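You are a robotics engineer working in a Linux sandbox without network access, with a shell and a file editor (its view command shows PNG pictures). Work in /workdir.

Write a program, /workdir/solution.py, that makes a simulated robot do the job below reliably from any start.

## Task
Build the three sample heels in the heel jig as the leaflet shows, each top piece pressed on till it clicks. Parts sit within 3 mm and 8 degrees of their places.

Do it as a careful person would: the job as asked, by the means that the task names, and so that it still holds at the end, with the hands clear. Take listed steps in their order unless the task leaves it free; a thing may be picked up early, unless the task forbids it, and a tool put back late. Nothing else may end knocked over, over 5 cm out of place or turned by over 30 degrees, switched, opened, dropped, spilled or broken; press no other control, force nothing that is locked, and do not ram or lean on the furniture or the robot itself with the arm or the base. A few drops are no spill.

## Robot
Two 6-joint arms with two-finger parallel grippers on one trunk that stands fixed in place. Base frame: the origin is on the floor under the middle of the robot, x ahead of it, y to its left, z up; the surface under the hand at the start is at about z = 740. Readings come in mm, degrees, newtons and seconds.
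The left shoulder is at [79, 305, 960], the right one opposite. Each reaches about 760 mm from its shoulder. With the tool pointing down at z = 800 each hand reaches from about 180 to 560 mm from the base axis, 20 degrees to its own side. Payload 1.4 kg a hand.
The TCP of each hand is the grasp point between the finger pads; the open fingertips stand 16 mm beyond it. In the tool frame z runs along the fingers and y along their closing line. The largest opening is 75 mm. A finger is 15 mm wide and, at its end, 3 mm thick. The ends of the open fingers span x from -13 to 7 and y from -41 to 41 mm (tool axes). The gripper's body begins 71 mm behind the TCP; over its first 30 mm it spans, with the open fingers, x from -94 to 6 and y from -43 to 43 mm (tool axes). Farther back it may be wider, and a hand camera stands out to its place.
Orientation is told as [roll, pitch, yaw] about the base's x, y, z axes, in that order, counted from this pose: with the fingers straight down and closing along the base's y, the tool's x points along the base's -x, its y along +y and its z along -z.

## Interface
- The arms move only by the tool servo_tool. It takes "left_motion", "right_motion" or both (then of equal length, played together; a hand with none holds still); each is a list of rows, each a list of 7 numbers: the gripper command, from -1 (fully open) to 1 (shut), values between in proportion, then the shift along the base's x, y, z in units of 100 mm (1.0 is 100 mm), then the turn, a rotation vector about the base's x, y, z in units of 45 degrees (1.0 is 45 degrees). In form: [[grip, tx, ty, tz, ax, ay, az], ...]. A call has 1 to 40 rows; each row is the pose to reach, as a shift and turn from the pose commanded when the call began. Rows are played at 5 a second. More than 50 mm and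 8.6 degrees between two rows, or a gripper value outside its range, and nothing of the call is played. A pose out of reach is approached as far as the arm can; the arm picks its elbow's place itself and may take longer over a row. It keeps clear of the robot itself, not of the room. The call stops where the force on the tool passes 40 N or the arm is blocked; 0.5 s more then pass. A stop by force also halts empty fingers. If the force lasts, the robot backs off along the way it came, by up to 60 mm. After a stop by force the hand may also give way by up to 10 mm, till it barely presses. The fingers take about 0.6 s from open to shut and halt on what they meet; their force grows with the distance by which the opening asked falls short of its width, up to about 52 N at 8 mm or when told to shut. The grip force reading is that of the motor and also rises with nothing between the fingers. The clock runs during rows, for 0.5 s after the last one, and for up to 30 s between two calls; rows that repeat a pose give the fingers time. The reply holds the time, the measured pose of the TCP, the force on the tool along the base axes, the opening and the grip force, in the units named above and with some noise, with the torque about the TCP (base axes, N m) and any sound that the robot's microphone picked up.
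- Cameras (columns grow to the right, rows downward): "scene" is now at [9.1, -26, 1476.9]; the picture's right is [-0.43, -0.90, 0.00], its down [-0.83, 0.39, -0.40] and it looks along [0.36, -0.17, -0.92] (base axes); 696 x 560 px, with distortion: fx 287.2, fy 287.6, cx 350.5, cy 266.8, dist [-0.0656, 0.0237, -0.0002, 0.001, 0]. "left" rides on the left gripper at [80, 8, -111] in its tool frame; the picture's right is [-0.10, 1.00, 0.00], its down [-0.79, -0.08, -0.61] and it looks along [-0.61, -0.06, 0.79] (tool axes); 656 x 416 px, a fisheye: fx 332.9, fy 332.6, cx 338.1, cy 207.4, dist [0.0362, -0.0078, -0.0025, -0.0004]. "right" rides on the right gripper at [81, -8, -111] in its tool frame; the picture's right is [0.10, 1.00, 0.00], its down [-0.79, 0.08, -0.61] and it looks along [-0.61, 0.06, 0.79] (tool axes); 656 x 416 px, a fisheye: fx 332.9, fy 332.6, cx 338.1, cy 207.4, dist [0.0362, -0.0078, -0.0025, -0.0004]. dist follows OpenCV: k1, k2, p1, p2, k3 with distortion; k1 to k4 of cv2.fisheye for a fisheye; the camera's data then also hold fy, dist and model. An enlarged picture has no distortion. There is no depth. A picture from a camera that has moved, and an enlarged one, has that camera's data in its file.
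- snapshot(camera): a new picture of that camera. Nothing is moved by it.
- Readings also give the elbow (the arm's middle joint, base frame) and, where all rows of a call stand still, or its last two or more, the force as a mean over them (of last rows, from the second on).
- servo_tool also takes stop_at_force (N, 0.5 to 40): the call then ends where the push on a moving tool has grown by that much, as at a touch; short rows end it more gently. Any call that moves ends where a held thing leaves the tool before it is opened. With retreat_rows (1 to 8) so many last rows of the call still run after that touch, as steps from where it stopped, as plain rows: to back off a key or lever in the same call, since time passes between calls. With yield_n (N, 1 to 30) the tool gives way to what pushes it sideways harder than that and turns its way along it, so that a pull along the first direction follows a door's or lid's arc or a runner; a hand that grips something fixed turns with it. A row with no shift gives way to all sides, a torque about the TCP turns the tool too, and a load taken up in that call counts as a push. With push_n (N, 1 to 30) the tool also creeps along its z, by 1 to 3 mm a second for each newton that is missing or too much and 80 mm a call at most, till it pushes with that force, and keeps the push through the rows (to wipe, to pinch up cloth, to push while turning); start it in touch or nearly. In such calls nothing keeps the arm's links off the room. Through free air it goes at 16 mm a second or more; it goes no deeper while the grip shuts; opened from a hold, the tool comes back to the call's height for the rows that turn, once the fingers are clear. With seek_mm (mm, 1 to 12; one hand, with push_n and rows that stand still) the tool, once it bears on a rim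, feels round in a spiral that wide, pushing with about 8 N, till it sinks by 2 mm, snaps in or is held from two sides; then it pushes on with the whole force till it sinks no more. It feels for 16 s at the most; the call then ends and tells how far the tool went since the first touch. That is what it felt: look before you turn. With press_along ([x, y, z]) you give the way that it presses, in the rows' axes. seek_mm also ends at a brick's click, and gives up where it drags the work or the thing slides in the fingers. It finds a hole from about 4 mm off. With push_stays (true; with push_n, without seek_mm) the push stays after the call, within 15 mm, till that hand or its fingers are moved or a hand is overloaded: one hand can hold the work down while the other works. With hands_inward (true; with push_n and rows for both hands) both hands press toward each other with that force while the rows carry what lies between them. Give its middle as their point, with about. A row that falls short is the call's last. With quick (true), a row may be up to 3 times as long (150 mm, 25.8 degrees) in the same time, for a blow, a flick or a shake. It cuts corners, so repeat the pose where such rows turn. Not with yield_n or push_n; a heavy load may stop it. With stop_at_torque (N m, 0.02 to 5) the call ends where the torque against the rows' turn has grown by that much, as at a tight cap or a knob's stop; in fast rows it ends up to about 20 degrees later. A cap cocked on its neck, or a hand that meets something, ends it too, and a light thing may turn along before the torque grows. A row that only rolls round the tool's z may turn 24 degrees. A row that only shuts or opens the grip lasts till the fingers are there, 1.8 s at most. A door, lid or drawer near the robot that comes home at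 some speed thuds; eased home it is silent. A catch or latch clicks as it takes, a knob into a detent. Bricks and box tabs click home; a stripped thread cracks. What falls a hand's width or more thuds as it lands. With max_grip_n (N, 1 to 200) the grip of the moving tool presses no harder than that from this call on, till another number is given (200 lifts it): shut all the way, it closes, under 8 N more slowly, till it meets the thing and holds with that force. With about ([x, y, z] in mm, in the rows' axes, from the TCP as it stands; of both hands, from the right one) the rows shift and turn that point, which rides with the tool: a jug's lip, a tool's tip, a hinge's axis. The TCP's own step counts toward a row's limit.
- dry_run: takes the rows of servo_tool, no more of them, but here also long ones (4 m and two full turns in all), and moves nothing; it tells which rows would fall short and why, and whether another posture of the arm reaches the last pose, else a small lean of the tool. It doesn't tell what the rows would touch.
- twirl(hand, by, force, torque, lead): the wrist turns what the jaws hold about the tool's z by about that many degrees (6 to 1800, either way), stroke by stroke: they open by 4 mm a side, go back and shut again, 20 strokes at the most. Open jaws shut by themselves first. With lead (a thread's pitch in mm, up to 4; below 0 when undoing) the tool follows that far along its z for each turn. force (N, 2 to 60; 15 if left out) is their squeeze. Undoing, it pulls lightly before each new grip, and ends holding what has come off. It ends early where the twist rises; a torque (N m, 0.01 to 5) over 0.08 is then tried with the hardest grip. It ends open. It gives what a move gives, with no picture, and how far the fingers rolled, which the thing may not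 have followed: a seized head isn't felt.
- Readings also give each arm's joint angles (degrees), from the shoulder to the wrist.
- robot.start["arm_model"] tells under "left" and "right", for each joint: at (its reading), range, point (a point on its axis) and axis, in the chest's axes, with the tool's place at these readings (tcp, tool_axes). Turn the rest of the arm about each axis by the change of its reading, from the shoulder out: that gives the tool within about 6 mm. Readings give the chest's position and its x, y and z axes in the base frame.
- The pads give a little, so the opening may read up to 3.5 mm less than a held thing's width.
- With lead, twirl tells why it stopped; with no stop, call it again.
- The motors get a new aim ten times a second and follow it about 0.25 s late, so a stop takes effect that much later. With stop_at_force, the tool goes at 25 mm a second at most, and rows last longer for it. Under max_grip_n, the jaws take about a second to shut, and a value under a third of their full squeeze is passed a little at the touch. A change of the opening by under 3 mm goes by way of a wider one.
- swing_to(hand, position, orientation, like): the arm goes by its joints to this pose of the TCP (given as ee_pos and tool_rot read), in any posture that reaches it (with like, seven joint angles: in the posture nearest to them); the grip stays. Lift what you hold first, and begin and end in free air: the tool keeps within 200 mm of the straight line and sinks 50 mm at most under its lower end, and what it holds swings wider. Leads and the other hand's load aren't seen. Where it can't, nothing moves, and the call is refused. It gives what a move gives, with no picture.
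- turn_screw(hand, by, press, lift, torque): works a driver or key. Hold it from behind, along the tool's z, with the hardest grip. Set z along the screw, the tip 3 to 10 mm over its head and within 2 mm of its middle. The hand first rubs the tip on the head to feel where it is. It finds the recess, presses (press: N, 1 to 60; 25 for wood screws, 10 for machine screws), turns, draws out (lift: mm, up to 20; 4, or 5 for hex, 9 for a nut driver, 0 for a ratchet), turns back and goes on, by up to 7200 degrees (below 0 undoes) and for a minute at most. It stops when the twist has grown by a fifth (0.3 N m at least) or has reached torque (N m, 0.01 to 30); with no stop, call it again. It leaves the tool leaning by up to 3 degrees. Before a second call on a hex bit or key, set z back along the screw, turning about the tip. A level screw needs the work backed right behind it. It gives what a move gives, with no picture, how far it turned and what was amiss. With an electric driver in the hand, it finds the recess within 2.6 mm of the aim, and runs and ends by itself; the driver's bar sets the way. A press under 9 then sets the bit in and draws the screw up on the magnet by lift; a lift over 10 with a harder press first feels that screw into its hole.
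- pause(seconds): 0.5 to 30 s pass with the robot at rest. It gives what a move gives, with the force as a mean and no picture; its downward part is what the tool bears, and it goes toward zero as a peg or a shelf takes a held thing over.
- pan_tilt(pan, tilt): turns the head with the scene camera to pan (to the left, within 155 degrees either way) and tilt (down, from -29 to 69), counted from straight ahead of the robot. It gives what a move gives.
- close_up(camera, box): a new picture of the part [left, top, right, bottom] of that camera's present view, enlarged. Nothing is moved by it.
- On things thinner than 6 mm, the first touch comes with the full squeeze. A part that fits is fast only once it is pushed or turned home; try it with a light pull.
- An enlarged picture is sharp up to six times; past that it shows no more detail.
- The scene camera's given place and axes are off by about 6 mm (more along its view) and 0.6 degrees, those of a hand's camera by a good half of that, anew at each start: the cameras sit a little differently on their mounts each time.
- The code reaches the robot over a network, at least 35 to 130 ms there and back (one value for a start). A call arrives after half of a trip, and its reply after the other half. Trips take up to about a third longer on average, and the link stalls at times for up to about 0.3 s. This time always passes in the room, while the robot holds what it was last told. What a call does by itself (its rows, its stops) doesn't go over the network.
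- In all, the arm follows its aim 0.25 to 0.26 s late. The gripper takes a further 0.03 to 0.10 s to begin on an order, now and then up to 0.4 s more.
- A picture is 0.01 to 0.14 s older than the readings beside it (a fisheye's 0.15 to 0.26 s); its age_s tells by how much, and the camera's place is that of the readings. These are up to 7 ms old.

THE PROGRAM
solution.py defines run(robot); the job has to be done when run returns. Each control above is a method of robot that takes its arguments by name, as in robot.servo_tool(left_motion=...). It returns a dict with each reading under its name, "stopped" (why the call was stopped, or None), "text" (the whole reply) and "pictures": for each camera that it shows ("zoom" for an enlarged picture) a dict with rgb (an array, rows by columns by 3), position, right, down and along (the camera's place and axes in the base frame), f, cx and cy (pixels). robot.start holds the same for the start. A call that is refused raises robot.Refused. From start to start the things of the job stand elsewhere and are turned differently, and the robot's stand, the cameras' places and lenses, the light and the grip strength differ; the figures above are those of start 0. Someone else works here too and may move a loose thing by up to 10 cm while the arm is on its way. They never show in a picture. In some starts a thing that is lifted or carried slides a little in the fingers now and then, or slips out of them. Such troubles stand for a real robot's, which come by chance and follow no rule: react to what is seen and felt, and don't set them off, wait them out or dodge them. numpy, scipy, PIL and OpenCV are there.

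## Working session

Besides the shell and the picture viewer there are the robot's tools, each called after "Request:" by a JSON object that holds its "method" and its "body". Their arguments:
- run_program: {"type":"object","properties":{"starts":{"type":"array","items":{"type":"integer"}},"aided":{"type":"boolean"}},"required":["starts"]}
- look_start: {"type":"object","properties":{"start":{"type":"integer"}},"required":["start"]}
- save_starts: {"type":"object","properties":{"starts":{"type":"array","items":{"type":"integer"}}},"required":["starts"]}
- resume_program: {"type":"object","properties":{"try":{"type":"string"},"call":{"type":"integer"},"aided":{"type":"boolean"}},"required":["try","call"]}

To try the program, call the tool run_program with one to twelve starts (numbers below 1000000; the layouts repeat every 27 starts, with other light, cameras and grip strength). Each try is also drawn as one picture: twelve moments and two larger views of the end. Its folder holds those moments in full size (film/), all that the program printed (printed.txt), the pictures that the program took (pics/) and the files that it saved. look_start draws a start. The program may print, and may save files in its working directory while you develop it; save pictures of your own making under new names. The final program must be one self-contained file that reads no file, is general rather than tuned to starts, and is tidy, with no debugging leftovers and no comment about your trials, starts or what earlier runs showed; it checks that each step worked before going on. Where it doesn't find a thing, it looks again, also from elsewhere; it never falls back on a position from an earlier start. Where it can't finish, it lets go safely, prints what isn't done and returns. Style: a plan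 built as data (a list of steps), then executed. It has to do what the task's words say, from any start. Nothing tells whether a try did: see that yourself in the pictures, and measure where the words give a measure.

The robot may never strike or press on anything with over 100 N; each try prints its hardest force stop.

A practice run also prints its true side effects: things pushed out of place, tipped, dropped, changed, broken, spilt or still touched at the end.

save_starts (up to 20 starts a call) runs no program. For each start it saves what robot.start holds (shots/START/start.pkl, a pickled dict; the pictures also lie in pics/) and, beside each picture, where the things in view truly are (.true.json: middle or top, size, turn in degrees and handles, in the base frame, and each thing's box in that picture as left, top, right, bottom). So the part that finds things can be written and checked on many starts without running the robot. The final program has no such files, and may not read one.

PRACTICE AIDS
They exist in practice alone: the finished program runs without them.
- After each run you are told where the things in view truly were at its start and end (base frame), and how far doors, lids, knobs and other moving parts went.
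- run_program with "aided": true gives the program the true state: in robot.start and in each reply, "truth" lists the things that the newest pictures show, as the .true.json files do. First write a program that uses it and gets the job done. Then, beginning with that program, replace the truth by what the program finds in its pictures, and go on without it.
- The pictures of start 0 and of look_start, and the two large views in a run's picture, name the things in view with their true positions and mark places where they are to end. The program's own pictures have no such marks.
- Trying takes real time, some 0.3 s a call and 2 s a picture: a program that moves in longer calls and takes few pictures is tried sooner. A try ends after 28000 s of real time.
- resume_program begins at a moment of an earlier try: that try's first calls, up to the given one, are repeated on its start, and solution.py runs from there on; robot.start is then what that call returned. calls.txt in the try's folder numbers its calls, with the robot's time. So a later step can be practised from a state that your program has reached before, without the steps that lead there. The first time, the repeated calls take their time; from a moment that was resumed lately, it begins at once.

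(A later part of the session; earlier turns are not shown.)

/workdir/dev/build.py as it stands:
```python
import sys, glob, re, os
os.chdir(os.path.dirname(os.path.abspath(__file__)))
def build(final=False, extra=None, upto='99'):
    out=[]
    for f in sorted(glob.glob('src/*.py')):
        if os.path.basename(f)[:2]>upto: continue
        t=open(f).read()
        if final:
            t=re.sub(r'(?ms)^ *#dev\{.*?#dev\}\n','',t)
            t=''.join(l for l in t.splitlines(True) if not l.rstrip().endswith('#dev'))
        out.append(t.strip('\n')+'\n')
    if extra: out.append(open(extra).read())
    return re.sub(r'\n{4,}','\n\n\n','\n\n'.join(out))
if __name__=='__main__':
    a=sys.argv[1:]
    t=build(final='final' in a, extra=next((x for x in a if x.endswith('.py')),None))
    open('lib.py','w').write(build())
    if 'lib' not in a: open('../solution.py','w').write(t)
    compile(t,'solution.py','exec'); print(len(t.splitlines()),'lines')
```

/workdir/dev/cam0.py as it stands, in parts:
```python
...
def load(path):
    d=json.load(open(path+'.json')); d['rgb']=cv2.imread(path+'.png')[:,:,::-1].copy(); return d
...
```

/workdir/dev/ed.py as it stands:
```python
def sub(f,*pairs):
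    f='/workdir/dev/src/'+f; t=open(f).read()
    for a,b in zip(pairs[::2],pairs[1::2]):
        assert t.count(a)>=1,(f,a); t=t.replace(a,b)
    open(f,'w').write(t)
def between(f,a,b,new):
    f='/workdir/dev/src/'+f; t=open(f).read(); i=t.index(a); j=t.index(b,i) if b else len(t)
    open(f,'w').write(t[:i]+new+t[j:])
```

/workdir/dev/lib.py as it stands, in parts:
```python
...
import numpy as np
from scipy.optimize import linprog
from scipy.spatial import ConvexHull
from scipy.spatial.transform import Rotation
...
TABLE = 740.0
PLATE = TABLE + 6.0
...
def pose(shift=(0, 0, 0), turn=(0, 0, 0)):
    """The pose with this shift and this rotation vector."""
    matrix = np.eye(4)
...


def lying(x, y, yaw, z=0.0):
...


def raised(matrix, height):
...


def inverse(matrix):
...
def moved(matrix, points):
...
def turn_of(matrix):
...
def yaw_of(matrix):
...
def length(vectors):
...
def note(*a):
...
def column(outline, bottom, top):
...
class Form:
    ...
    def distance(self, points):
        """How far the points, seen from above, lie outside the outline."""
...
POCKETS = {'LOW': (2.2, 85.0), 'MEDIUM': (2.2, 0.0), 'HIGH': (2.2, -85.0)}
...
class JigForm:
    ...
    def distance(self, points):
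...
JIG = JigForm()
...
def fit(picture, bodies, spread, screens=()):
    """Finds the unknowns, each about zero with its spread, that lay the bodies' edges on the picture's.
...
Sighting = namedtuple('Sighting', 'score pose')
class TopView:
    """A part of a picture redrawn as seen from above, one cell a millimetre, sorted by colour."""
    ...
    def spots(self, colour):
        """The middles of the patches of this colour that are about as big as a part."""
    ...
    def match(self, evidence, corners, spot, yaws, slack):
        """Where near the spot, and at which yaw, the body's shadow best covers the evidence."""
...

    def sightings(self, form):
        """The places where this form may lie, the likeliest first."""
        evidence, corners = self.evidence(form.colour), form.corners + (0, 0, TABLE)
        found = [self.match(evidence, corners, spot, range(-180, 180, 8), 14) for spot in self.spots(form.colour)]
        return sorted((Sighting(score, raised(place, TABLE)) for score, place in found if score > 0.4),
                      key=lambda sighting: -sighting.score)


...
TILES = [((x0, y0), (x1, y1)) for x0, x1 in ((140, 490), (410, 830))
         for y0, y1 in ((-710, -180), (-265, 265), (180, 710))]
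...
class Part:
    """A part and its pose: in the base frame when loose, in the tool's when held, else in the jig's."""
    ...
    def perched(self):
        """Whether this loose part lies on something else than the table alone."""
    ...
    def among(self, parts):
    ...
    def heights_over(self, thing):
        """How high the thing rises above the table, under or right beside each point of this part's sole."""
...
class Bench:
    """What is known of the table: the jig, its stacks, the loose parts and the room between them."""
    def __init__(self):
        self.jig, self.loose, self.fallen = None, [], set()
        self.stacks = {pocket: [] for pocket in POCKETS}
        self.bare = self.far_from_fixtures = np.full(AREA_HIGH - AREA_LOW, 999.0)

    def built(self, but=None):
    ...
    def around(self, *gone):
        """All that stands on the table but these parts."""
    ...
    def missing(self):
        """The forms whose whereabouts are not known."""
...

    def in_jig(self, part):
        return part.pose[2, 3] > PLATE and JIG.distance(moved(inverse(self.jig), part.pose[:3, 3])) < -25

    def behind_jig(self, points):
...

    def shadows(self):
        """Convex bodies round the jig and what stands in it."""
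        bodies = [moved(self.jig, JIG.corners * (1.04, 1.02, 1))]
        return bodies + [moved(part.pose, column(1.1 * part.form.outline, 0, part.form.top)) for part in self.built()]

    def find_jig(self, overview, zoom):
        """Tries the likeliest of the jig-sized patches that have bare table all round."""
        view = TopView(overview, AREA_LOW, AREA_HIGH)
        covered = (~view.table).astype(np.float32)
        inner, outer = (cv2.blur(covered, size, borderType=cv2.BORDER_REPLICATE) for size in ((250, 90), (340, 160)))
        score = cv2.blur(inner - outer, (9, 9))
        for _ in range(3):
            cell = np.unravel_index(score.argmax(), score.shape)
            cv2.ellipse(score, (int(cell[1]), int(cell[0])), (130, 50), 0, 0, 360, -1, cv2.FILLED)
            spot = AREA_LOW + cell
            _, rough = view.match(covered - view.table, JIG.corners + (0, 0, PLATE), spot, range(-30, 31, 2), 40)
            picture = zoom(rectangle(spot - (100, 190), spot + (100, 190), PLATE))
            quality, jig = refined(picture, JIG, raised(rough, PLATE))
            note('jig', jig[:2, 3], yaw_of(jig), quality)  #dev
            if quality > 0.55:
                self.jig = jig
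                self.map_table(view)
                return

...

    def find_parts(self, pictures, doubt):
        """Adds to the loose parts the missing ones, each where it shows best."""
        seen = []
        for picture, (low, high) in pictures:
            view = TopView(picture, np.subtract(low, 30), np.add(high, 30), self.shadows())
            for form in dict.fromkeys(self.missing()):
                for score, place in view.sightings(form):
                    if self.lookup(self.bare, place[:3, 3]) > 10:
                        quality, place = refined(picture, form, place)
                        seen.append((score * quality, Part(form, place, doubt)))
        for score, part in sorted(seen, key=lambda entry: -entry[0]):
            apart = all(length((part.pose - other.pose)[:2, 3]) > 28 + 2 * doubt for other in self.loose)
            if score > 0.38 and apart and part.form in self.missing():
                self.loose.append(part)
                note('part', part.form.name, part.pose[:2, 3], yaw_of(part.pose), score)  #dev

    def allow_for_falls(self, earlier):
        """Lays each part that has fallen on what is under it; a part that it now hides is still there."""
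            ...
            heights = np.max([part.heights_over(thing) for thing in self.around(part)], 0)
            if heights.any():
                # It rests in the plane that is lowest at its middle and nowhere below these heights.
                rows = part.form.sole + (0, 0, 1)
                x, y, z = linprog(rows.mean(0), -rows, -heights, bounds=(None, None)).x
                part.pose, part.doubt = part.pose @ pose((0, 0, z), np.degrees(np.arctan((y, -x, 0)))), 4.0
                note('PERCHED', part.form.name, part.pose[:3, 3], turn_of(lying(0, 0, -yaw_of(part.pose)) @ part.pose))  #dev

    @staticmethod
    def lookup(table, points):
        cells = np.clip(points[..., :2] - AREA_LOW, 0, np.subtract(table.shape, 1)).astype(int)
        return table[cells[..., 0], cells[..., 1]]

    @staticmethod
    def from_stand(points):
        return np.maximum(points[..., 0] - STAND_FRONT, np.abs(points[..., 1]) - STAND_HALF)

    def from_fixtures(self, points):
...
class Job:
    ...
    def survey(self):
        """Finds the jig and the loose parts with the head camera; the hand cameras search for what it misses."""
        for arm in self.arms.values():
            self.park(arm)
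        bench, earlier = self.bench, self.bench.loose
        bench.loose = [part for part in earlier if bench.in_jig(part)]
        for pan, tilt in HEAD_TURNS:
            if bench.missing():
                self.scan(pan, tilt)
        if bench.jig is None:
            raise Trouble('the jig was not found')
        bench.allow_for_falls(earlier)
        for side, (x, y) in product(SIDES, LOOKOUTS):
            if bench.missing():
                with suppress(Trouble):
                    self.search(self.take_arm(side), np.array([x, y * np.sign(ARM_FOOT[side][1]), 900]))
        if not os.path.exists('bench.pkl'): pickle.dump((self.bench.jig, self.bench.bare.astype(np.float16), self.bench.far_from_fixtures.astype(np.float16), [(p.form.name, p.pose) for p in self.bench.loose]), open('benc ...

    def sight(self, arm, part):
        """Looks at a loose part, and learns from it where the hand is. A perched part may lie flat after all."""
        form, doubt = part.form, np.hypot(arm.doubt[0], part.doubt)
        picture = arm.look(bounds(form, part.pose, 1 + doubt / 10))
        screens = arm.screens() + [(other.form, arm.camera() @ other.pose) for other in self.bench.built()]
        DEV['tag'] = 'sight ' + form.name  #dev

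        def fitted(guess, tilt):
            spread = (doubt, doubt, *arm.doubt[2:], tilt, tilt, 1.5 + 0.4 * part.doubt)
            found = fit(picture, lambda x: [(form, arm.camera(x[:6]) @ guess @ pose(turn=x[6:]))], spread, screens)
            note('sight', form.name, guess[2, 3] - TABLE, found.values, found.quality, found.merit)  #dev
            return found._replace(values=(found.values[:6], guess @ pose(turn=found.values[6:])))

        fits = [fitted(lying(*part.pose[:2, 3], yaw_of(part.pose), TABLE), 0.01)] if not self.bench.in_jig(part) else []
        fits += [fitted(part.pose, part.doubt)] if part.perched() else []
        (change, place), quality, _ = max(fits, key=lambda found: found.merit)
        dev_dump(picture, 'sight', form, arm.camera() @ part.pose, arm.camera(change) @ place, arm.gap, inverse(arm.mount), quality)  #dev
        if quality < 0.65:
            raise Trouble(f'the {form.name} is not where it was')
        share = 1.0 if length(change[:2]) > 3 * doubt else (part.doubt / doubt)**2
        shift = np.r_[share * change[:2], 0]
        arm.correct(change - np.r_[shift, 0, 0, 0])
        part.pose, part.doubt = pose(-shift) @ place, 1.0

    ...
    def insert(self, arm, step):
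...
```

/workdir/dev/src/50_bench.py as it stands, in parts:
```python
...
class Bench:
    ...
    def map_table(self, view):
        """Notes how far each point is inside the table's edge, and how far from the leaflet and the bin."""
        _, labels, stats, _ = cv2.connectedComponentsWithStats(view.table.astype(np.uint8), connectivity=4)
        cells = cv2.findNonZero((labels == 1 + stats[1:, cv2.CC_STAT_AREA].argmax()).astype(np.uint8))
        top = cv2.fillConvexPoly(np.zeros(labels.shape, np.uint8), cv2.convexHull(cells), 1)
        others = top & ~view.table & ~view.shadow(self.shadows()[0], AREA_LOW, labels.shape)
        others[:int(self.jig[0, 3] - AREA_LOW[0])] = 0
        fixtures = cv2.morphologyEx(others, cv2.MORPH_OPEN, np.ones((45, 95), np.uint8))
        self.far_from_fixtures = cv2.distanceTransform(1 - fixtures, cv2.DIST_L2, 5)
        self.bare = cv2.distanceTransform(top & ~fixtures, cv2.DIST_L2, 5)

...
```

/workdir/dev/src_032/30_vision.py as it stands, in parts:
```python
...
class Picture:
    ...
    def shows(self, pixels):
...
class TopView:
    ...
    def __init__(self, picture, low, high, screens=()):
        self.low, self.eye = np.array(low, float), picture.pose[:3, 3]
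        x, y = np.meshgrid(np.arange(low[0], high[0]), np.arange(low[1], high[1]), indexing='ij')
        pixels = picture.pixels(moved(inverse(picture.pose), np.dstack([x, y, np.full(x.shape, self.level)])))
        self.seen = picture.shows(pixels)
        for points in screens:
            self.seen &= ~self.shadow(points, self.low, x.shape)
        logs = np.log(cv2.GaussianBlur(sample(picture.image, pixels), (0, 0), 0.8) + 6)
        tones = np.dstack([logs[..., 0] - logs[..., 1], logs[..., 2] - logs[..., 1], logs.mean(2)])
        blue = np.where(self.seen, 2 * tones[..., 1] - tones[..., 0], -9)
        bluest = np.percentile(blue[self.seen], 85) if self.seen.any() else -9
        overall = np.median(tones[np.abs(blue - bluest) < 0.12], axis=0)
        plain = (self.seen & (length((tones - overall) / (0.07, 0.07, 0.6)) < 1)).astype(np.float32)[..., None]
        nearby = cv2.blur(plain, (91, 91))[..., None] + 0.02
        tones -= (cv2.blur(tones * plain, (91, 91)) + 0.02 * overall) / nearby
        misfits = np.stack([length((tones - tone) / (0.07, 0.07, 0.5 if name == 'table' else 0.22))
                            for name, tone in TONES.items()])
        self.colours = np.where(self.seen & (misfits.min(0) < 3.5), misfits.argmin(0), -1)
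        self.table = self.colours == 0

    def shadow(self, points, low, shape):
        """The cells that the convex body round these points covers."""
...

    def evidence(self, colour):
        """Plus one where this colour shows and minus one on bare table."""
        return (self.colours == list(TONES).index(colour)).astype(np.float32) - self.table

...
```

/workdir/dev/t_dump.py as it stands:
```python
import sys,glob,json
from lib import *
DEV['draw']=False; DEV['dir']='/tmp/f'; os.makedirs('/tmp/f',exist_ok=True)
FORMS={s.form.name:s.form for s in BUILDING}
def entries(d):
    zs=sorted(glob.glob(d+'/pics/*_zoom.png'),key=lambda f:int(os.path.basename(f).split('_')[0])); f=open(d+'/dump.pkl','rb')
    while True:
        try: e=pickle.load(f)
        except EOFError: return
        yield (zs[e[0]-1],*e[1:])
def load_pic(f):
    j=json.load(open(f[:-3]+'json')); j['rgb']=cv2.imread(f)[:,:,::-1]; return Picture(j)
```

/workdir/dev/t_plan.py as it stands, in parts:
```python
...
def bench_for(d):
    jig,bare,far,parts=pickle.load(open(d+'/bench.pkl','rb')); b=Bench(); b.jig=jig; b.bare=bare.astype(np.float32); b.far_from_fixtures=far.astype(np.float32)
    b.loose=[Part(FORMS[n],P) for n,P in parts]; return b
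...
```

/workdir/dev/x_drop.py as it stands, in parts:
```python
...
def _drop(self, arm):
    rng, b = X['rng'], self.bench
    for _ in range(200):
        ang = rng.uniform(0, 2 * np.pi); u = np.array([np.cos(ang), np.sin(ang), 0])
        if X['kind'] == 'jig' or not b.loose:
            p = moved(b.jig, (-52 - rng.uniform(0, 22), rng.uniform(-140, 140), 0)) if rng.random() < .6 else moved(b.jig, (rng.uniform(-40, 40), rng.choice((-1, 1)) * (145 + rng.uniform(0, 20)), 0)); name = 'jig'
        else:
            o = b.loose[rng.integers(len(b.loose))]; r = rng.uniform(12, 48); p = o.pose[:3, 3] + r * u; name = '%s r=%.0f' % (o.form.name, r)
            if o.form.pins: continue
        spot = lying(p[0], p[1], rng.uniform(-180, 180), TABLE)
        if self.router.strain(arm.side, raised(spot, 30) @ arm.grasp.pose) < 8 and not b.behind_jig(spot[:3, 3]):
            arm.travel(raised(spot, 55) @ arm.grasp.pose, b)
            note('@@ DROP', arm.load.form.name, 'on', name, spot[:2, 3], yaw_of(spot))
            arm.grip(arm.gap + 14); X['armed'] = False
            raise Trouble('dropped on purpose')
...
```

```bash
cd /workdir/dev; cat > /tmp/e3.py <<'E'
import sys; sys.path.insert(0,'/workdir/dev')
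from ed import *
sub('10_base.py','from scipy.optimize import linprog\n','')
between('30_vision.py','    def sightings(self, form):',None,'''    def sightings(self, form, sectors):
        """The places where this form may lie: for each patch of its colour, the best one in each sector of yaws."""
        evidence, corners = self.evidence(form.colour), form.corners + (0, 0, TABLE)
        found = [self.match(evidence, corners, spot, yaws, 14) for spot in self.spots(form.colour)
                 for yaws in np.array_split(range(-180, 180, 8), sectors)]
        return [Sighting(score, raised(place, TABLE)) for score, place in found if score > 0.4]


def nudged(place, values):
    """A lying thing's pose, shifted along its own x and y and turned."""
    return place @ lying(*values[:3])


def refined(picture, form, place, tilted=False):
    """The pose of a lying thing as its edges in a picture taken from afar give it, and how well."""
    camera, tilt = inverse(picture.pose), 8.0 if tilted else 0.5
    found = fit(picture, lambda x: [(form, camera @ nudged(place, x) @ pose((0, 0, x[3]), (*x[4:], 0)))],
                (4, 4, 6, 2, tilt, tilt))
    return Sighting(found.quality, nudged(place, found.values) @ pose(turn=(*tilted * found.values[4:], 0)))
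''')
between('50_bench.py','    def find_parts(self','    @staticmethod\n    def lookup(','''    def forget_loose(self):
        """Counts the loose parts as missing, but for those in a pocket, where they would not be seen."""
        self.settled = [part for part in self.loose if not part.perched()]
        self.loose = [part for part in self.loose if self.in_pocket(part)]

    def find_parts(self, pictures, doubt):
        """Adds to the loose parts the missing ones, each where it shows best. One that fell may lie anyhow."""
        seen, found = [], []
        for picture, (low, high) in pictures:
            view = TopView(picture, np.subtract(low, 30), np.add(high, 30), self.shadows(plate=not self.fallen))
            for form in dict.fromkeys(self.missing()):
                for score, place in view.sightings(form, 6 if form in self.fallen else 1):
                    if self.lookup(self.bare, place[:3, 3]) > 10:
                        quality, place = refined(picture, form, place, form in self.fallen)
                        seen.append((score * quality, Part(form, place, doubt)))
        for score, part in sorted(seen, key=lambda entry: -entry[0]):
            apart = all(length((part.pose - other.pose)[:2, 3]) > 28 + 2 * doubt for other in self.loose)
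            if score > 0.38 and apart and part.form in self.missing():
                self.loose.append(part)
                found.append(part)
                note('part', part.form.name, part.pose[:2, 3], yaw_of(part.pose), score)  #dev
        for part in found:
            if part.form in self.fallen and not part.among(self.settled):
                self.lay_down(part)

    def lay_down(self, part):
        """Lays a part that fell on what is under it. A part that it now hides is still there."""
        for old in self.settled:
            if old.form in self.missing() and not old.among(self.loose) and part.heights_over(old).any():
                self.loose.append(Part(old.form, old.pose, 4.0))
        ground = TABLE + np.max([part.heights_over(thing) for thing in self.around(part)], 0)
        part.pose = raised(part.pose, (ground - moved(part.pose, part.form.sole)[:, 2]).max())
        part.doubt = max(part.doubt, 4.0)
        note('PERCHED', part.form.name, part.pose[:3, 3], turn_of(lying(0, 0, -yaw_of(part.pose)) @ part.pose))  #dev

''')
between('50_bench.py','    def shadows(self):','    def find_jig','''    def shadows(self, plate=True):
        """Convex bodies round the jig's plate and what stands in the jig."""
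        bodies = [moved(self.jig, JIG.corners * (1.04, 1.02, 1))] if plate else []
        return bodies + [moved(part.pose, column(1.1 * part.form.outline, 0, part.form.top)) for part in self.built()]

''')
sub('50_bench.py','self.jig, self.loose, self.fallen = None, [], set()','self.jig, self.loose, self.settled, self.fallen = None, [], [], set()',
'''    def in_jig(self, part):
        return part.pose[2, 3] > PLATE and JIG.distance(moved(inverse(self.jig), part.pose[:3, 3])) < -25
''','''    def in_pocket(self, part):
        place = moved(inverse(self.jig), part.pose[:3, 3])
        return length(place[:2] - list(POCKETS.values())).min() < 15
''')
sub('70_job.py','''        bench, earlier = self.bench, self.bench.loose
        bench.loose = [part for part in earlier if bench.in_jig(part)]
''','''        bench = self.bench
        bench.forget_loose()
''','''        bench.allow_for_falls(earlier)
''','','self.bench.in_jig(part)','self.bench.in_pocket(part)')
E
python3 /tmp/e3.py; python3 build.py lib; cat > t_stray3.py <<'E'
import sys,glob
from t_dump import *
import lib
lib.note=lambda *a: 0
def scans(d):
    sc=sorted(glob.glob(d+'/pics/*_scene.png'),key=lambda f:int(os.path.basename(f).split('_')[0]))
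    for f in sc[1:]:
        n=int(os.path.basename(f).split('_')[0]); zs=[]
        while os.path.exists(d+'/pics/%03d_zoom.png'%(n+1)) and load_pic(d+'/pics/%03d_zoom.png'%(n+1)).pose[2,3]>1300: n+=1; zs.append(d+'/pics/%03d_zoom.png'%n)
        if len(zs)>=6: yield zs[-6:]
def bench_of(d):
    b=Bench(); b.jig,b.bare,b.far_from_fixtures,L=pickle.load(open(d+'/bench.pkl','rb')); return b,[Part(FORMS[n],P) for n,P in L]
if __name__=='__main__':
  for d in sys.argv[1:]:
    b,L=bench_of(d); zs=next(scans(d)); out=[]
    for z,(lo,hi) in zip(zs,TILES):
        p=load_pic(z); v=TopView(p,np.subtract(lo,30),np.add(hi,30))
        for form in FORMS.values():
            for sc,P in v.sightings(form,6):
                if JIG.distance(moved(inverse(b.jig),P[:3,3]))<5:
                    q,P=refined(p,form,P,True); out.append((round(sc*q,2),form.name,round(sc,2)))
    print(d,sorted(out)[::-1][:4],flush=True)
E
python3 t_stray3.py ../runs/032_start* ../runs/031_start* ../runs/036_start*
```

```text
1737 lines
../runs/032_start45 [(np.float64(0.37), 'medium heel seat', 0.58), (np.float64(0.37), 'grey top piece', 0.57), (np.float64(0.36), 'medium heel seat', 0.57), (np.float64(0.36), 'medium heel seat', 0.54)]
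../runs/032_start46 [(np.float64(0.42), 'medium heel seat', 0.59), (np.float64(0.38), 'medium heel seat', 0.56), (np.float64(0.38), 'medium heel seat', 0.56), (np.float64(0.38), 'grey top piece', 0.53)]
../runs/032_start54 [(np.float64(0.38), 'grey top piece', 0.66), (np.float64(0.37), 'grey top piece', 0.62), (np.float64(0.36), 'grey top piece', 0.64), (np.float64(0.36), 'grey top piece', 0.62)]
../runs/032_start55 [(np.float64(0.44), 'medium heel seat', 0.65), (np.float64(0.42), 'medium heel seat', 0.61), (np.float64(0.4), 'medium heel seat', 0.63), (np.float64(0.39), 'medium heel seat', 0.62)]
../runs/032_start56 [(np.float64(0.32), 'medium heel seat', 0.54), (np.float64(0.31), 'medium heel seat', 0.59), (np.float64(0.31), 'medium heel seat', 0.57), (np.float64(0.31), 'medium heel seat', 0.56)]
../runs/032_start57 [(np.float64(0.42), 'medium heel seat', 0.57), (np.float64(0.38), 'medium heel seat', 0.55), (np.float64(0.38), 'medium heel seat', 0.55), (np.float64(0.37), 'medium heel seat', 0.57)]
../runs/031_start35 [(np.float64(0.37), 'medium heel seat', 0.56), (np.float64(0.36), 'medium heel seat', 0.59), (np.float64(0.36), 'medium heel seat', 0.58), (np.float64(0.36), 'medium heel seat', 0.56)]
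../runs/031_start37 [(np.float64(0.38), 'medium heel seat', 0.55), (np.float64(0.37), 'grey top piece', 0.53), (np.float64(0.35), 'medium heel seat', 0.59), (np.float64(0.35), 'medium heel seat', 0.55)]
../runs/031_start38 [(np.float64(0.34), 'medium heel seat', 0.55), (np.float64(0.34), 'medium heel seat', 0.52), (np.float64(0.33), 'medium heel seat', 0.54), (np.float64(0.33), 'medium heel seat', 0.52)]
../runs/031_start40 [(np.float64(0.38), 'medium heel seat', 0.58), (np.float64(0.36), 'grey top piece', 0.56), (np.float64(0.35), 'grey top piece', 0.54), (np.float64(0.34), 'medium heel seat', 0.61)]
../runs/031_start41 [(np.float64(0.4), 'medium heel seat', 0.55), (np.float64(0.39), 'medium heel seat', 0.58), (np.float64(0.38), 'medium heel seat', 0.62), (np.float64(0.37), 'medium heel seat', 0.65)]
../runs/031_start44 [(np.float64(0.38), 'grey top piece', 0.58), (np.float64(0.36), 'grey top piece', 0.61), (np.float64(0.35), 'medium heel seat', 0.54), (np.float64(0.35), 'grey top piece', 0.56)]
../runs/036_start12 [(np.float64(0.38), 'medium heel seat', 0.58), (np.float64(0.38), 'medium heel seat', 0.53), (np.float64(0.37), 'medium heel seat', 0.57), (np.float64(0.36), 'medium heel seat', 0.59)]
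../runs/036_start23 [(np.float64(0.35), 'medium heel seat', 0.55), (np.float64(0.35), 'grey top piece', 0.53), (np.float64(0.34), 'grey top piece', 0.48), (np.float64(0.33), 'medium heel seat', 0.52)]
../runs/036_start25 [(np.float64(0.42), 'medium heel seat', 0.57), (np.float64(0.4), 'medium heel seat', 0.54), (np.float64(0.38), 'medium heel seat', 0.55), (np.float64(0.38), 'medium heel seat', 0.53)]
../runs/036_start9 [(np.float64(0.45), 'medium heel seat', 0.64), (np.float64(0.43), 'medium heel seat', 0.61), (np.float64(0.42), 'medium heel seat', 0.57), (np.float64(0.39), 'medium heel seat', 0.59)]
```

```bash
cd /workdir/dev; cat > /tmp/e4.py <<'E'
import sys; sys.path.insert(0,'/workdir/dev')
from ed import *
sub('30_vision.py','''    def evidence(self, colour):''','''    def rule_out(self, colour, points):
        """Takes this colour for unknown where the convex body round these points shows."""
        self.colours[self.shadow(points, self.low, self.seen.shape) & (self.evidence(colour) > 0)] = -1

    def evidence(self, colour):''')
between('50_bench.py','    def shadows(self, plate','    def find_jig','''    def plate(self):
        return moved(self.jig, JIG.corners * (1.04, 1.02, 1))

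''')
sub('50_bench.py','self.shadows()[0]','self.plate()','''        seen, found = [], []
''','''        seen, found = [], []
        heels = [moved(part.pose, column(1.1 * part.form.outline, 0, part.form.top)) for part in self.built()]
''','''self.shadows(plate=not self.fallen))
''','''heels)
            view.rule_out('grey', self.plate())
''')
E
python3 /tmp/e4.py; python3 build.py lib; cat > t_stray4.py <<'E'
from t_stray3 import *
for d in sys.argv[1:]:
    b,L=bench_of(d); zs=next(scans(d)); pics=[(load_pic(z),t) for z,t in zip(zs,TILES)]
    b.find_parts(pics,1.0); dev=[min(length((p.pose-q.pose)[:2,3])+abs(yaw_of(p.pose@inverse(q.pose))) for q in L if q.form is p.form) for p in b.loose]
    out=[]
    for p,(lo,hi) in pics:
        v=TopView(p,np.subtract(lo,30),np.add(hi,30)); v.rule_out('grey',b.plate())
        for form in FORMS.values():
            for sc,P in v.sightings(form,1):
                if JIG.distance(moved(inverse(b.jig),P[:3,3]))<5:
                    q,P=refined(p,form,P,True); out.append((round(float(sc*q),2),form.name,round(sc,2)))
    print(d,len(b.loose),'max dev %.1f'%max(dev),sorted(out)[::-1][:3],flush=True)
E
(python3 t_stray4.py ../runs/032_start* ../runs/031_start* > /tmp/a.txt &  python3 t_stray4.py ../runs/036_start* ../runs/030_start* ../runs/028_start* > /tmp/b.txt; wait); cat /tmp/a.txt /tmp/b.txt
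```

```text
1741 lines
../runs/032_start45 15 max dev 0.0 [(0.24, 'small lift', 0.43), (0.23, 'small lift', 0.43), (0.23, 'small lift', 0.4)]
../runs/032_start46 15 max dev 0.0 []
../runs/032_start54 15 max dev 0.1 []
../runs/032_start55 15 max dev 0.0 []
../runs/032_start56 15 max dev 0.0 [(0.21, 'small lift', 0.41), (0.19, 'small lift', 0.41)]
../runs/032_start57 15 max dev 0.0 []
../runs/031_start35 15 max dev 0.0 []
../runs/031_start37 15 max dev 0.0 []
../runs/031_start38 15 max dev 0.0 []
../runs/031_start40 15 max dev 0.5 []
../runs/031_start41 15 max dev 0.0 []
../runs/031_start44 15 max dev 0.0 []
../runs/036_start12 15 max dev 0.0 [(0.25, 'small lift', 0.4)]
../runs/036_start23 15 max dev 0.0 [(0.2, 'small lift', 0.43)]
../runs/036_start25 15 max dev 0.0 []
../runs/036_start9 15 max dev 0.0 []
../runs/030_start28 15 max dev 0.0 []
../runs/030_start29 15 max dev 0.0 [(0.22, 'small lift', 0.43), (0.2, 'small lift', 0.43)]
../runs/030_start30 15 max dev 0.0 []
../runs/030_start32 15 max dev 0.0 [(0.2, 'small lift', 0.4)]
../runs/030_start33 15 max dev 0.0 []
../runs/030_start34 15 max dev 0.0 []
../runs/028_start15 15 max dev 0.0 [(0.19, 'small lift', 0.41), (0.19, 'small lift', 0.4)]
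../runs/028_start16 15 max dev 0.0 []
../runs/028_start31 15 max dev 0.0 []
../runs/028_start39 15 max dev 0.0 []
../runs/028_start42 15 max dev 0.0 [(0.25, 'small lift', 0.44), (0.18, 'small lift', 0.42)]
../runs/028_start43 15 max dev 0.0 [(0.3, 'small lift', 0.51), (0.3, 'small lift', 0.51), (0.28, 'small lift', 0.5)]
```

```bash
cd /workdir/dev; sed -i "s/if self.router.strain(arm.side, raised(spot, 30) @ arm.grasp.pose) < 8 and/if p[0] > 270 and self.router.strain(arm.side, raised(spot, 30) @ arm.grasp.pose) < 8 and/" x_drop.py; python3 build.py x_drop.py
```

```text
1778 lines
```

Request:
{"method": "run_program", "body": {"starts": [23,12,25,21]}}

```text
start 23: the program ran to its end; ended at 1207 s after 634 calls; force stops 0; side effects: none; picture: runs/037_start23/film.png
truly, at the start (base frame, mm): low heel seat middle [310.0, 167.0, 758.0], turned -25.0 degrees; large lift middle [602.0, 409.0, 744.0], turned -114.0 degrees; middling lift middle [320.0, 437.0, 744.0], turned 99.0 degrees; medium heel seat middle [366.0, -232.0, 762.0], turned 91.0 degrees; large lift middle [459.0, -232.0, 744.0], turned -146.0 degrees; middling lift middle [265.0, 73.0, 744.0], turned -140.0 degrees; small lift middle [524.0, 176.0, 744.0], turned -10.0 degrees; high heel seat middle [487.0, -347.0, 766.0], turned 18.0 degrees; large lift middle [214.0, -124.0, 744.0], turned -35.0 degrees; middling lift middle [270.0, -23.0, 744.0], turned -154.0 degrees; small lift middle [259.0, -303.0, 744.0], turned 27.0 degrees; tiny lift middle [524.0, -86.0, 744.0], turned -94.0 degrees; top piece middle [257.0, -211.0, 744.0], turned -64.0 degrees; top piece middle [377.0, -511.0, 744.0], turned -7.0 degrees; top piece middle [286.0, 253.0, 744.0],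 turned 55.0 degrees; leaflet middle [720.0, -7.0, 873.0], turned -96.0 degrees
truly, at the end (base frame, mm): low heel seat middle [423.0, 95.0, 766.0], turned -90.0 degrees; large lift middle [423.0, 10.0, 767.0], turned -90.0 degrees; middling lift middle [422.0, -76.0, 775.0], turned -90.0 degrees; medium heel seat middle [423.0, 11.0, 770.0], turned -90.0 degrees; large lift middle [423.0, 96.0, 767.0], turned -90.0 degrees; middling lift middle [422.0, 95.0, 775.0], turned -90.0 degrees; small lift middle [421.0, 11.0, 783.0], turned -90.0 degrees; high heel seat middle [423.0, -75.0, 774.0], turned -91.0 degrees; large lift middle [423.0, -76.0, 767.0], turned -91.0 degrees; middling lift middle [422.0, 10.0, 775.0], turned -90.0 degrees; small lift middle [421.0, -75.0, 783.0], turned -90.0 degrees; tiny lift middle [419.0, -76.0, 791.0], turned -91.0 degrees; top piece middle [421.0, 95.0, 784.0], turned -90.0 degrees; top piece middle [420.0, 11.0, 792.0], turned -90.0 degrees; top piece middle [419.0, -75.0, 800.0], turned -90.0 degrees
Trouble: dropped on purpose.
Trouble: dropped on purpose.
Trouble: dropped on purpose.
Trouble: dropped on purpose.
Trouble: dropped on purpose.
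Trouble: the fingers did not get down to the middling lift.
Trouble: dropped on purpose.
Trouble: dropped on purpose.
Trouble: dropped on purpose.
Trouble: dropped on purpose.
Trouble: dropped on purpose.
The three heels are built.

start 12: the program ran to its end; ended at 1650 s after 899 calls; force stops 0; side effects: none; picture: runs/037_start12/film.png
truly, at the start (base frame, mm): low heel seat middle [494.0, 139.0, 758.0], turned 38.0 degrees; large lift middle [293.0, -11.0, 744.0], turned -136.0 degrees; middling lift middle [378.0, 143.0, 744.0], turned -23.0 degrees; medium heel seat middle [532.0, -151.0, 762.0], turned 94.0 degrees; large lift middle [236.0, -311.0, 744.0], turned 146.0 degrees; middling lift middle [216.0, 197.0, 744.0], turned 135.0 degrees; small lift middle [360.0, 310.0, 744.0], turned 145.0 degrees; high heel seat middle [259.0, -117.0, 766.0], turned 133.0 degrees; large lift middle [207.0, 109.0, 744.0], turned -79.0 degrees; middling lift middle [620.0, -484.0, 744.0], turned -60.0 degrees; small lift middle [382.0, -280.0, 744.0], turned 80.0 degrees; tiny lift middle [386.0, 224.0, 744.0], turned -126.0 degrees; top piece middle [588.0, -224.0, 744.0], turned 79.0 degrees; top piece middle [440.0, -396.0, 744.0], turned 171.0 degrees; top piece middle [518.0, 297.0, 744.0], turned 122.0 degrees
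truly, at the end (base frame, mm): low heel seat middle [422.0, -5.0, 766.0], turned -90.0 degrees; large lift middle [421.0, -5.0, 767.0], turned -90.0 degrees; middling lift middle [421.0, -5.0, 775.0], turned -91.0 degrees; medium heel seat middle [423.0, -89.0, 770.0], turned -90.0 degrees; large lift middle [423.0, -89.0, 767.0], turned -89.0 degrees; middling lift middle [422.0, -175.0, 775.0], turned -90.0 degrees; small lift middle [421.0, -175.0, 783.0], turned -90.0 degrees; high heel seat middle [423.0, -175.0, 774.0], turned -90.0 degrees; large lift middle [422.0, -175.0, 767.0], turned -90.0 degrees; middling lift middle [422.0, -89.0, 775.0], turned 91.0 degrees; small lift middle [420.0, -89.0, 783.0], turned -89.0 degrees; tiny lift middle [420.0, -176.0, 791.0], turned -90.0 degrees; top piece middle [420.0, -5.0, 784.0], turned -91.0 degrees; top piece middle [367.0, 208.0, 744.0], turned 30.0 degrees; top piece middle [517.0, 297.0, 744.0], turned 123.0 degrees
Trouble: dropped on purpose.
Trouble: dropped on purpose.
Trouble: dropped on purpose.
Trouble: dropped on purpose.
Trouble: the small lift is held too low.
Trouble: the fingers did not close on the tiny lift.
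Trouble: dropped on purpose.
Trouble: dropped on purpose.
Trouble: the black top piece is held too low.
Trouble: dropped on purpose.
Trouble: the grey top piece did not go in.
Trouble: the grey top piece did not go in.
Trouble: the grey top piece did not go in.
Trouble: the grey top piece did not go in.
Not done: the grey top piece of the MEDIUM heel.
Not done: the orange top piece of the HIGH heel.

start 25: the program ran to its end; ended at 1677 s after 917 calls; force stops 0; side effects: none; picture: runs/037_start25/film.png
truly, at the start (base frame, mm): low heel seat middle [405.0, 412.0, 758.0], turned -84.0 degrees; large lift middle [229.0, 11.0, 744.0], turned 119.0 degrees; middling lift middle [224.0, 164.0, 744.0], turned -35.0 degrees; medium heel seat middle [625.0, -406.0, 762.0], turned -107.0 degrees; large lift middle [314.0, -413.0, 744.0], turned -39.0 degrees; middling lift middle [665.0, 249.0, 744.0], turned -44.0 degrees; small lift middle [382.0, 112.0, 744.0], turned -151.0 degrees; high heel seat middle [263.0, -105.0, 766.0], turned -104.0 degrees; large lift middle [235.0, -201.0, 744.0], turned 128.0 degrees; middling lift middle [481.0, -472.0, 744.0], turned -61.0 degrees; small lift middle [217.0, -393.0, 744.0], turned 68.0 degrees; tiny lift middle [557.0, -67.0, 744.0], turned 118.0 degrees; top piece middle [400.0, -322.0, 744.0], turned -175.0 degrees; top piece middle [574.0, -154.0, 744.0], turned 8.0 degrees; top piece middle [536.0, 161.0, 744.0], turned 19.0 degrees
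truly, at the end (base frame, mm): low heel seat middle [424.0, -5.0, 766.0], turned -90.0 degrees; large lift middle [423.0, -175.0, 767.0], turned -90.0 degrees; middling lift middle [422.0, -174.0, 775.0], turned -89.0 degrees; medium heel seat middle [424.0, -89.0, 770.0], turned -89.0 degrees; large lift middle [423.0, -5.0, 767.0], turned -90.0 degrees; middling lift middle [422.0, -89.0, 775.0], turned -89.0 degrees; small lift middle [421.0, -90.0, 783.0], turned -89.0 degrees; high heel seat middle [424.0, -175.0, 774.0], turned -90.0 degrees; large lift middle [423.0, -90.0, 767.0], turned -89.0 degrees; middling lift middle [422.0, -5.0, 775.0], turned -90.0 degrees; small lift middle [421.0, -175.0, 783.0], turned -90.0 degrees; tiny lift middle [420.0, -174.0, 791.0], turned -89.0 degrees; top piece middle [421.0, -5.0, 784.0], turned -90.0 degrees; top piece middle [420.0, -90.0, 792.0], turned -89.0 degrees; top piece middle [313.0, -391.0, 744.0], turned 91.0 degrees
Trouble: the tiny lift is not where it was.
Trouble: dropped on purpose.
Trouble: the right arm fell short of a pose.
Trouble: dropped on purpose.
Trouble: dropped on purpose.
Trouble: dropped on purpose.
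Trouble: dropped on purpose.
Trouble: dropped on purpose.
Trouble: the MEDIUM pocket was not seen.
Trouble: dropped on purpose.
Trouble: dropped on purpose.
Trouble: dropped on purpose.
Trouble: the orange top piece did not go in.
Trouble: the orange top piece did not go in.
Trouble: the orange top piece did not go in.
Trouble: the orange top piece did not go in.
Not done: the orange top piece of the HIGH heel.

start 21: the program ran to its end; ended at 1107 s after 584 calls; force stops 0; side effects: none; picture: runs/037_start21/film.png
truly, at the start (base frame, mm): low heel seat middle [416.0, 101.0, 758.0], turned -106.0 degrees; large lift middle [481.0, 484.0, 744.0], turned -126.0 degrees; middling lift middle [398.0, 220.0, 744.0], turned 58.0 degrees; medium heel seat middle [604.0, -179.0, 762.0], turned 135.0 degrees; large lift middle [732.0, -289.0, 744.0], turned -178.0 degrees; middling lift middle [477.0, 392.0, 744.0], turned -38.0 degrees; small lift middle [625.0, 237.0, 744.0], turned -142.0 degrees; high heel seat middle [455.0, -223.0, 766.0], turned 36.0 degrees; large lift middle [628.0, 78.0, 744.0], turned -85.0 degrees; middling lift middle [407.0, -121.0, 744.0], turned -103.0 degrees; small lift middle [391.0, -352.0, 744.0], turned 107.0 degrees; tiny lift middle [547.0, 247.0, 744.0], turned -3.0 degrees; top piece middle [310.0, -68.0, 744.0], turned -5.0 degrees; top piece middle [333.0, 27.0, 744.0], turned -106.0 degrees; top piece middle [314.0, 125.0, 744.0], turned -103.0 degrees
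truly, at the end (base frame, mm): low heel seat middle [523.0, 145.0, 766.0], turned -90.0 degrees; large lift middle [523.0, 144.0, 767.0], turned -91.0 degrees; middling lift middle [522.0, -25.0, 775.0], turned -91.0 degrees; medium heel seat middle [524.0, 60.0, 770.0], turned -90.0 degrees; large lift middle [522.0, -25.0, 767.0], turned -90.0 degrees; middling lift middle [522.0, 144.0, 775.0], turned -91.0 degrees; small lift middle [521.0, 60.0, 783.0], turned -91.0 degrees; high heel seat middle [523.0, -25.0, 774.0], turned -90.0 degrees; large lift middle [523.0, 60.0, 767.0], turned -91.0 degrees; middling lift middle [522.0, 60.0, 775.0], turned -91.0 degrees; small lift middle [521.0, -25.0, 783.0], turned -90.0 degrees; tiny lift middle [520.0, -25.0, 791.0], turned -90.0 degrees; top piece middle [521.0, 145.0, 784.0], turned -90.0 degrees; top piece middle [520.0, 60.0, 792.0], turned -91.0 degrees; top piece middle [519.0, -25.0, 800.0], turned -90.0 degrees
Trouble: the high heel seat is not in the fingers as it should be.
Trouble: dropped on purpose.
Trouble: dropped on purpose.
Trouble: the left arm fell short of a pose.
Trouble: dropped on purpose.
Trouble: dropped on purpose.
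The three heels are built.
```

```bash
cd /workdir/dev; python3 t_last.py 037_start12,367,208 037_start25,313,-391; cp /tmp/s.png /tmp/s1.png; grep -B5 -E "not in the fingers|fell short" ../runs/037_start21/notes.txt | cut -c1-210; grep -B6 -E "was not seen|fell short" ../runs/037_start25/notes.txt | cut -c1-210; grep -B12 -E "did not close" ../runs/037_start12/notes.txt | grep -v move| cut -c1-210
```

```text
[37]   move [ 2.12 -0.68 -1.13] [-0.22 -0.49  0.16] F [-0.2 -0.8  1.7] sur [-0.   -0.29 -0.    0.84 -0.15  0.  ] dq [ 0.    4.73  0.   -4.26  0.52  0.  ]
[37]  DOWN [ 2.21 -0.7  -1.09]
[37]   grip 0 14 55.20 10.30
[37]   grip 0 200 54.80 53.00
[37]   move [-3.17  2.39  8.17] [0.06 0.22 0.13] F [-1.9 -0.5  5.9] sur [-0.37  0.85  0.44 -1.49 -0.07 -0.29] dq [ 71.77  27.56 -60.26  24.84 -33.41  82.57]
[37] !! TROUBLE the high heel seat is not in the fingers as it should be
--
[143]   grip 0 14 40.60 13.90
[143]   grip 0 200 40.00 53.30
[143]   TEXT ["left hand out of reach, approached as far as the arm can: row 34 (row 34: the arm would meet the robot's body; short by 11.0 mm and 0.0 degrees)"] None
[143]   move [-2.33  1.   -3.  ] [ 0.01  0.26 -0.2 ] F [-4.3 -0.8 -1.7] sur [-0.14  0.15 -0.92  0.5   0.02 -0.33] dq [ 36.93  18.29 -52.47  60.52 -14.2   23.53]
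[143]   TEXT ["left hand out of reach, approached as far as the arm can: row 18 (row 18: the arm would meet the robot's body; short by 8.0 mm and 0.0 degrees)"] None
[143] !! TROUBLE the left arm fell short of a pose
[40]  DOWN [ 0.12 -0.68  0.65]
[40]   grip 0 14 55.10 9.20
[40]   grip 0 200 54.70 53.20
[40]   TEXT ["right hand out of reach, approached as far as the arm can: row 31 (row 31: the arm would meet the robot's body; short by 5.0 mm and 0.0 degrees)"] None
[40]   move [-0.95  1.   -2.45] [-0.08  0.47  0.3 ] F [-4.3  0.6 -1.1] sur [-0.24 -0.35 -0.21  0.09  0.04  0.06] dq [-37.2   15.53 -45.89  37.55  28.77 -67.21]
[40]   TEXT ["right hand out of reach, approached as far as the arm can: row 19 (row 19: the arm would meet the robot's body; short by 3.0 mm and 0.0 degrees)"] None
[40] !! TROUBLE the right arm fell short of a pose
--
[149]  IN 1 [ 1.28 -1.03  5.92] [0.82 2.08 0.68] wish [0. 0.]
[149]  IN 1 [ 1.28 -1.03  5.92] [0.82 2.08 0.68] wish [0. 0.]
[149]   move [ 2.72 -2.72 12.95] [-1.1  -0.98  0.05] F [-5.9  7.8  2.9] sur [-0.    1.54 -0.    0.11 -0.07  0.  ] dq [ 0.    1.41  0.    0.32 -0.24  0.  ]
[150] load [ 0.06 -0.02  0.01  0.   -0.02 -0.1 ] 0.90 0.72 gap 47.30
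[150] !! TURNED 0.48 0.60
[150] pocket MEDIUM [ 0.99  0.24 -0.37 -0.62  0.32 -0.08  0.2  -0.13  0.19 -0.18] 0.48 0.38
[150] !! TROUBLE the MEDIUM pocket was not seen
[154]   stack [  2.37 -84.86   1.68  -0.2 ] [  2.5  -85.44  15.73   0.02] [  2.77 -84.82  23.73  -0.14] [  2.74 -84.94  31.73   0.21]
[154]  CHECK [ 0.09  0.   -0.13  0.02 -0.11  0.05] 0.90 0.79
[154] == STEP  thread HIGH tiny lift left 0.00 48.00 [386.83 236.49] False 34.05 t 807.70
[155] sight tiny lift 0.00 [ 5.89 -1.44 -0.42  1.36 -1.65  0.55 -0.    0.   -0.42] 1.00 0.79
[156] sight tiny lift 0.00 [-0.19  0.43  0.27  0.16  0.12 -0.01 -0.   -0.    0.07] 0.90 0.71
[156]  DOWN [-1.48  0.93  0.23]
[156]   grip 0 14 0.00 37.80
[156]   grip 57.56 200 57.10 0.10
[156] !! TROUBLE the fingers did not close on the tiny lift
```

View /tmp/s1.png

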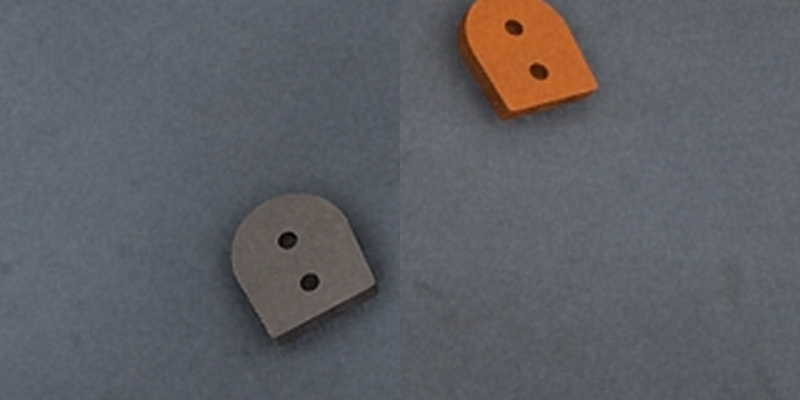

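```bash
cd /workdir/dev; grep -c "meet the robot" ../runs/0{27,28,29,30,31,32,34}_start*/notes.txt | grep -v ":0"; grep -B12 -A22 -E "not in the fingers" ../runs/037_start21/notes.txt | grep -E "STEP|seat|PERCH" | cut -c1-170;  grep -B14 -A40 -E "fell short" ../runs/037_start2[15]/notes.txt | grep -E "STEP|DROP|PUT" | cut -c12-190; grep -B3 -A1 "Trouble\|fell" ../runs/033_start24/calls.txt | head; grep -n "reach\|stop" ../runs/033_start24/calls.txt | head
```

```text
../runs/027_start19/notes.txt:1
[35] == STEP  seat HIGH high heel seat right 0.00 25.00 [ 310.72 -464.7 ] False 2.25 t 217.60
[36] sight high heel seat 0.00 [-0.05 -2.49 -2.61  0.48 -0.2  -0.03 -0.    0.    0.15] 0.94 0.79
[37] sight high heel seat 0.00 [-0.17 -1.36  1.09  0.04 -0.05 -0.02 -0.    0.    0.08] 0.92 0.72
[37] !! TROUBLE the high heel seat is not in the fingers as it should be
[43] part high heel seat [505.38 -10.17] 20.31 0.53
[43] PERCHED high heel seat [505.38 -10.17 748.17] [-1.08 -4.18 -0.04]
[43] == STEP  seat HIGH high heel seat left 0.00 30.00 [505.38 -10.17] False 17.28 t 188.80
[44] sight high heel seat 8.17 [12.15  2.79 -5.47  0.8  -0.67 -1.12  0.44  3.1   2.73] 0.96 0.73
[45] sight high heel seat 8.17 [-0.74 -1.01  1.41 -0.1  -0.07 -0.03  0.11  0.04  0.15] 0.91 0.70
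_start21/notes.txt-[141] == STEP  thread HIGH tiny lift left 0.00 30.00 [540.48 254.1 ] False 11.49 t 651.10
_start21/notes.txt-[143] @@ DROP tiny lift on orange top piece r=21 [322.96 141.59] 36.19
_start21/notes.txt-[144] == STEP  thread HIGH tiny lift left 0.00 30.00 [326.65 153.63] False 3.35 t 807.90
_start25/notes.txt-[38] == STEP  seat MEDIUM medium heel seat right 0.00 30.00 [ 633.55 -422.28] False 3.94 t 137.30
_start25/notes.txt-[40] @@ DROP medium heel seat on small lift r=47 [398.73 156.36] 84.89
_start25/notes.txt-[46] == STEP  seat MEDIUM medium heel seat right 0.00 35.00 [384.45 171.59] False 26.93 t 257.40
```

```bash
cd /workdir/dev; python3 - <<'E'
import sys; sys.path.insert(0,'/workdir/dev')
from ed import *
sub('30_vision.py','''        misfits = np.stack([length((tones - tone)''','''        self.tones = tones
        misfits = np.stack([length((tones - tone)''')
E
python3 build.py lib; cat > t_tone.py <<'E'
from t_stray3 import *
for d in sys.argv[1:]:
    b,L=bench_of(d); zs=next(scans(d)); r={}
    for z,(lo,hi) in zip(zs,TILES):
        p=load_pic(z); v=TopView(p,np.subtract(lo,30),np.add(hi,30))
        for name,pts in [('plate',moved(b.jig,JIG.corners*(.95,.97,0)))]+[(q.form.name,moved(q.pose,column(.8*q.form.outline,q.form.height-.1,q.form.height))) for q in L if q.form.colour=='grey']:
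            m=v.shadow(pts,v.low,v.seen.shape)&v.seen
            if m.sum()>r.get(name,(400,))[0]: r[name]=(m.sum(),np.median(v.tones[m],0),np.percentile(v.tones[m][:,2],(15,30,70,90)))
    print(d[-8:],'plate',r['plate'][1],r['plate'][2],'seat',r['medium heel seat'][1],'top',r['grey top piece'][1],flush=True)
E
python3 t_tone.py ../runs/032_start* ../runs/031_start* ../runs/037_start* ../runs/030_start*
```

```text
1742 lines
_start45 plate [ 0.16 -0.17  0.3 ] [0.12 0.23 0.37 0.46] seat [ 0.12 -0.1   0.11] top [ 0.13 -0.12  0.08]
_start46 plate [ 0.16 -0.17  0.23] [0.07 0.17 0.3  0.37] seat [ 0.12 -0.11  0.05] top [ 0.12 -0.1   0.08]
_start54 plate [ 0.16 -0.17  0.27] [0.11 0.21 0.33 0.41] seat [ 0.13 -0.11  0.04] top [ 0.13 -0.12  0.1 ]
_start55 plate [ 0.16 -0.18  0.23] [0.02 0.15 0.29 0.37] seat [ 0.13 -0.12  0.05] top [ 0.12 -0.11  0.06]
_start56 plate [ 0.15 -0.15  0.33] [0.18 0.27 0.39 0.48] seat [ 0.14 -0.12  0.05] top [ 0.12 -0.11  0.04]
_start57 plate [ 0.15 -0.15  0.28] [0.13 0.23 0.34 0.43] seat [ 0.12 -0.11  0.05] top [ 0.12 -0.11  0.06]
_start35 plate [ 0.15 -0.16  0.25] [0.12 0.19 0.31 0.37] seat [ 0.12 -0.11  0.1 ] top [ 0.12 -0.11  0.03]
_start37 plate [ 0.14 -0.15  0.32] [0.16 0.25 0.38 0.47] seat [ 0.12 -0.11  0.08] top [ 0.13 -0.12  0.05]
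_start38 plate [ 0.14 -0.14  0.33] [0.18 0.27 0.39 0.47] seat [ 0.12 -0.11  0.07] top [ 0.14 -0.12  0.02]
_start40 plate [ 0.17 -0.17  0.24] [0.07 0.18 0.3  0.4 ] seat [ 0.12 -0.1   0.13] top [ 0.14 -0.11  0.04]
_start41 plate [ 0.16 -0.17  0.2 ] [0.02 0.13 0.26 0.35] seat [ 0.12 -0.11  0.08] top [ 0.13 -0.11  0.07]
_start44 plate [ 0.16 -0.17  0.27] [0.11 0.2  0.34 0.42] seat [ 0.12 -0.11  0.07] top [ 0.14 -0.12  0.02]
_start12 plate [ 0.15 -0.15  0.37] [0.18 0.28 0.44 0.54] seat [ 0.13 -0.12  0.07] top [ 0.13 -0.11  0.02]
_start21 plate [ 0.16 -0.17  0.25] [0.09 0.19 0.31 0.4 ] seat [ 0.14 -0.12  0.03] top [ 0.12 -0.11  0.05]
_start23 plate [ 0.15 -0.17  0.29] [0.13 0.22 0.34 0.42] seat [ 0.12 -0.11  0.07] top [ 0.12 -0.1   0.02]
_start25 plate [ 0.14 -0.15  0.32] [0.15 0.25 0.38 0.45] seat [ 0.14 -0.12  0.05] top [ 0.14 -0.13  0.06]
_start28 plate [ 0.17 -0.18  0.23] [0.06 0.17 0.28 0.36] seat [ 0.13 -0.12  0.04] top [ 0.12 -0.11  0.06]
_start29 plate [ 0.15 -0.15  0.34] [0.21 0.28 0.39 0.47] seat [ 0.14 -0.12  0.07] top [ 0.12 -0.11  0.02]
_start30 plate [ 0.13 -0.13  0.25] [0.1  0.19 0.31 0.4 ] seat [ 0.12 -0.11  0.05] top [ 0.12 -0.11  0.06]
_start32 plate [ 0.15 -0.16  0.29] [0.14 0.23 0.36 0.44] seat [ 0.12 -0.11  0.09] top [ 0.13 -0.12  0.05]
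_start33 plate [ 0.14 -0.15  0.27] [0.11 0.2  0.33 0.42] seat [ 0.12 -0.11  0.11] top [ 0.13 -0.12  0.08]
_start34 plate [ 0.14 -0.15  0.34] [0.19 0.26 0.4  0.46] seat [ 0.12 -0.11  0.1 ] top [ 0.15 -0.13  0.03]
```

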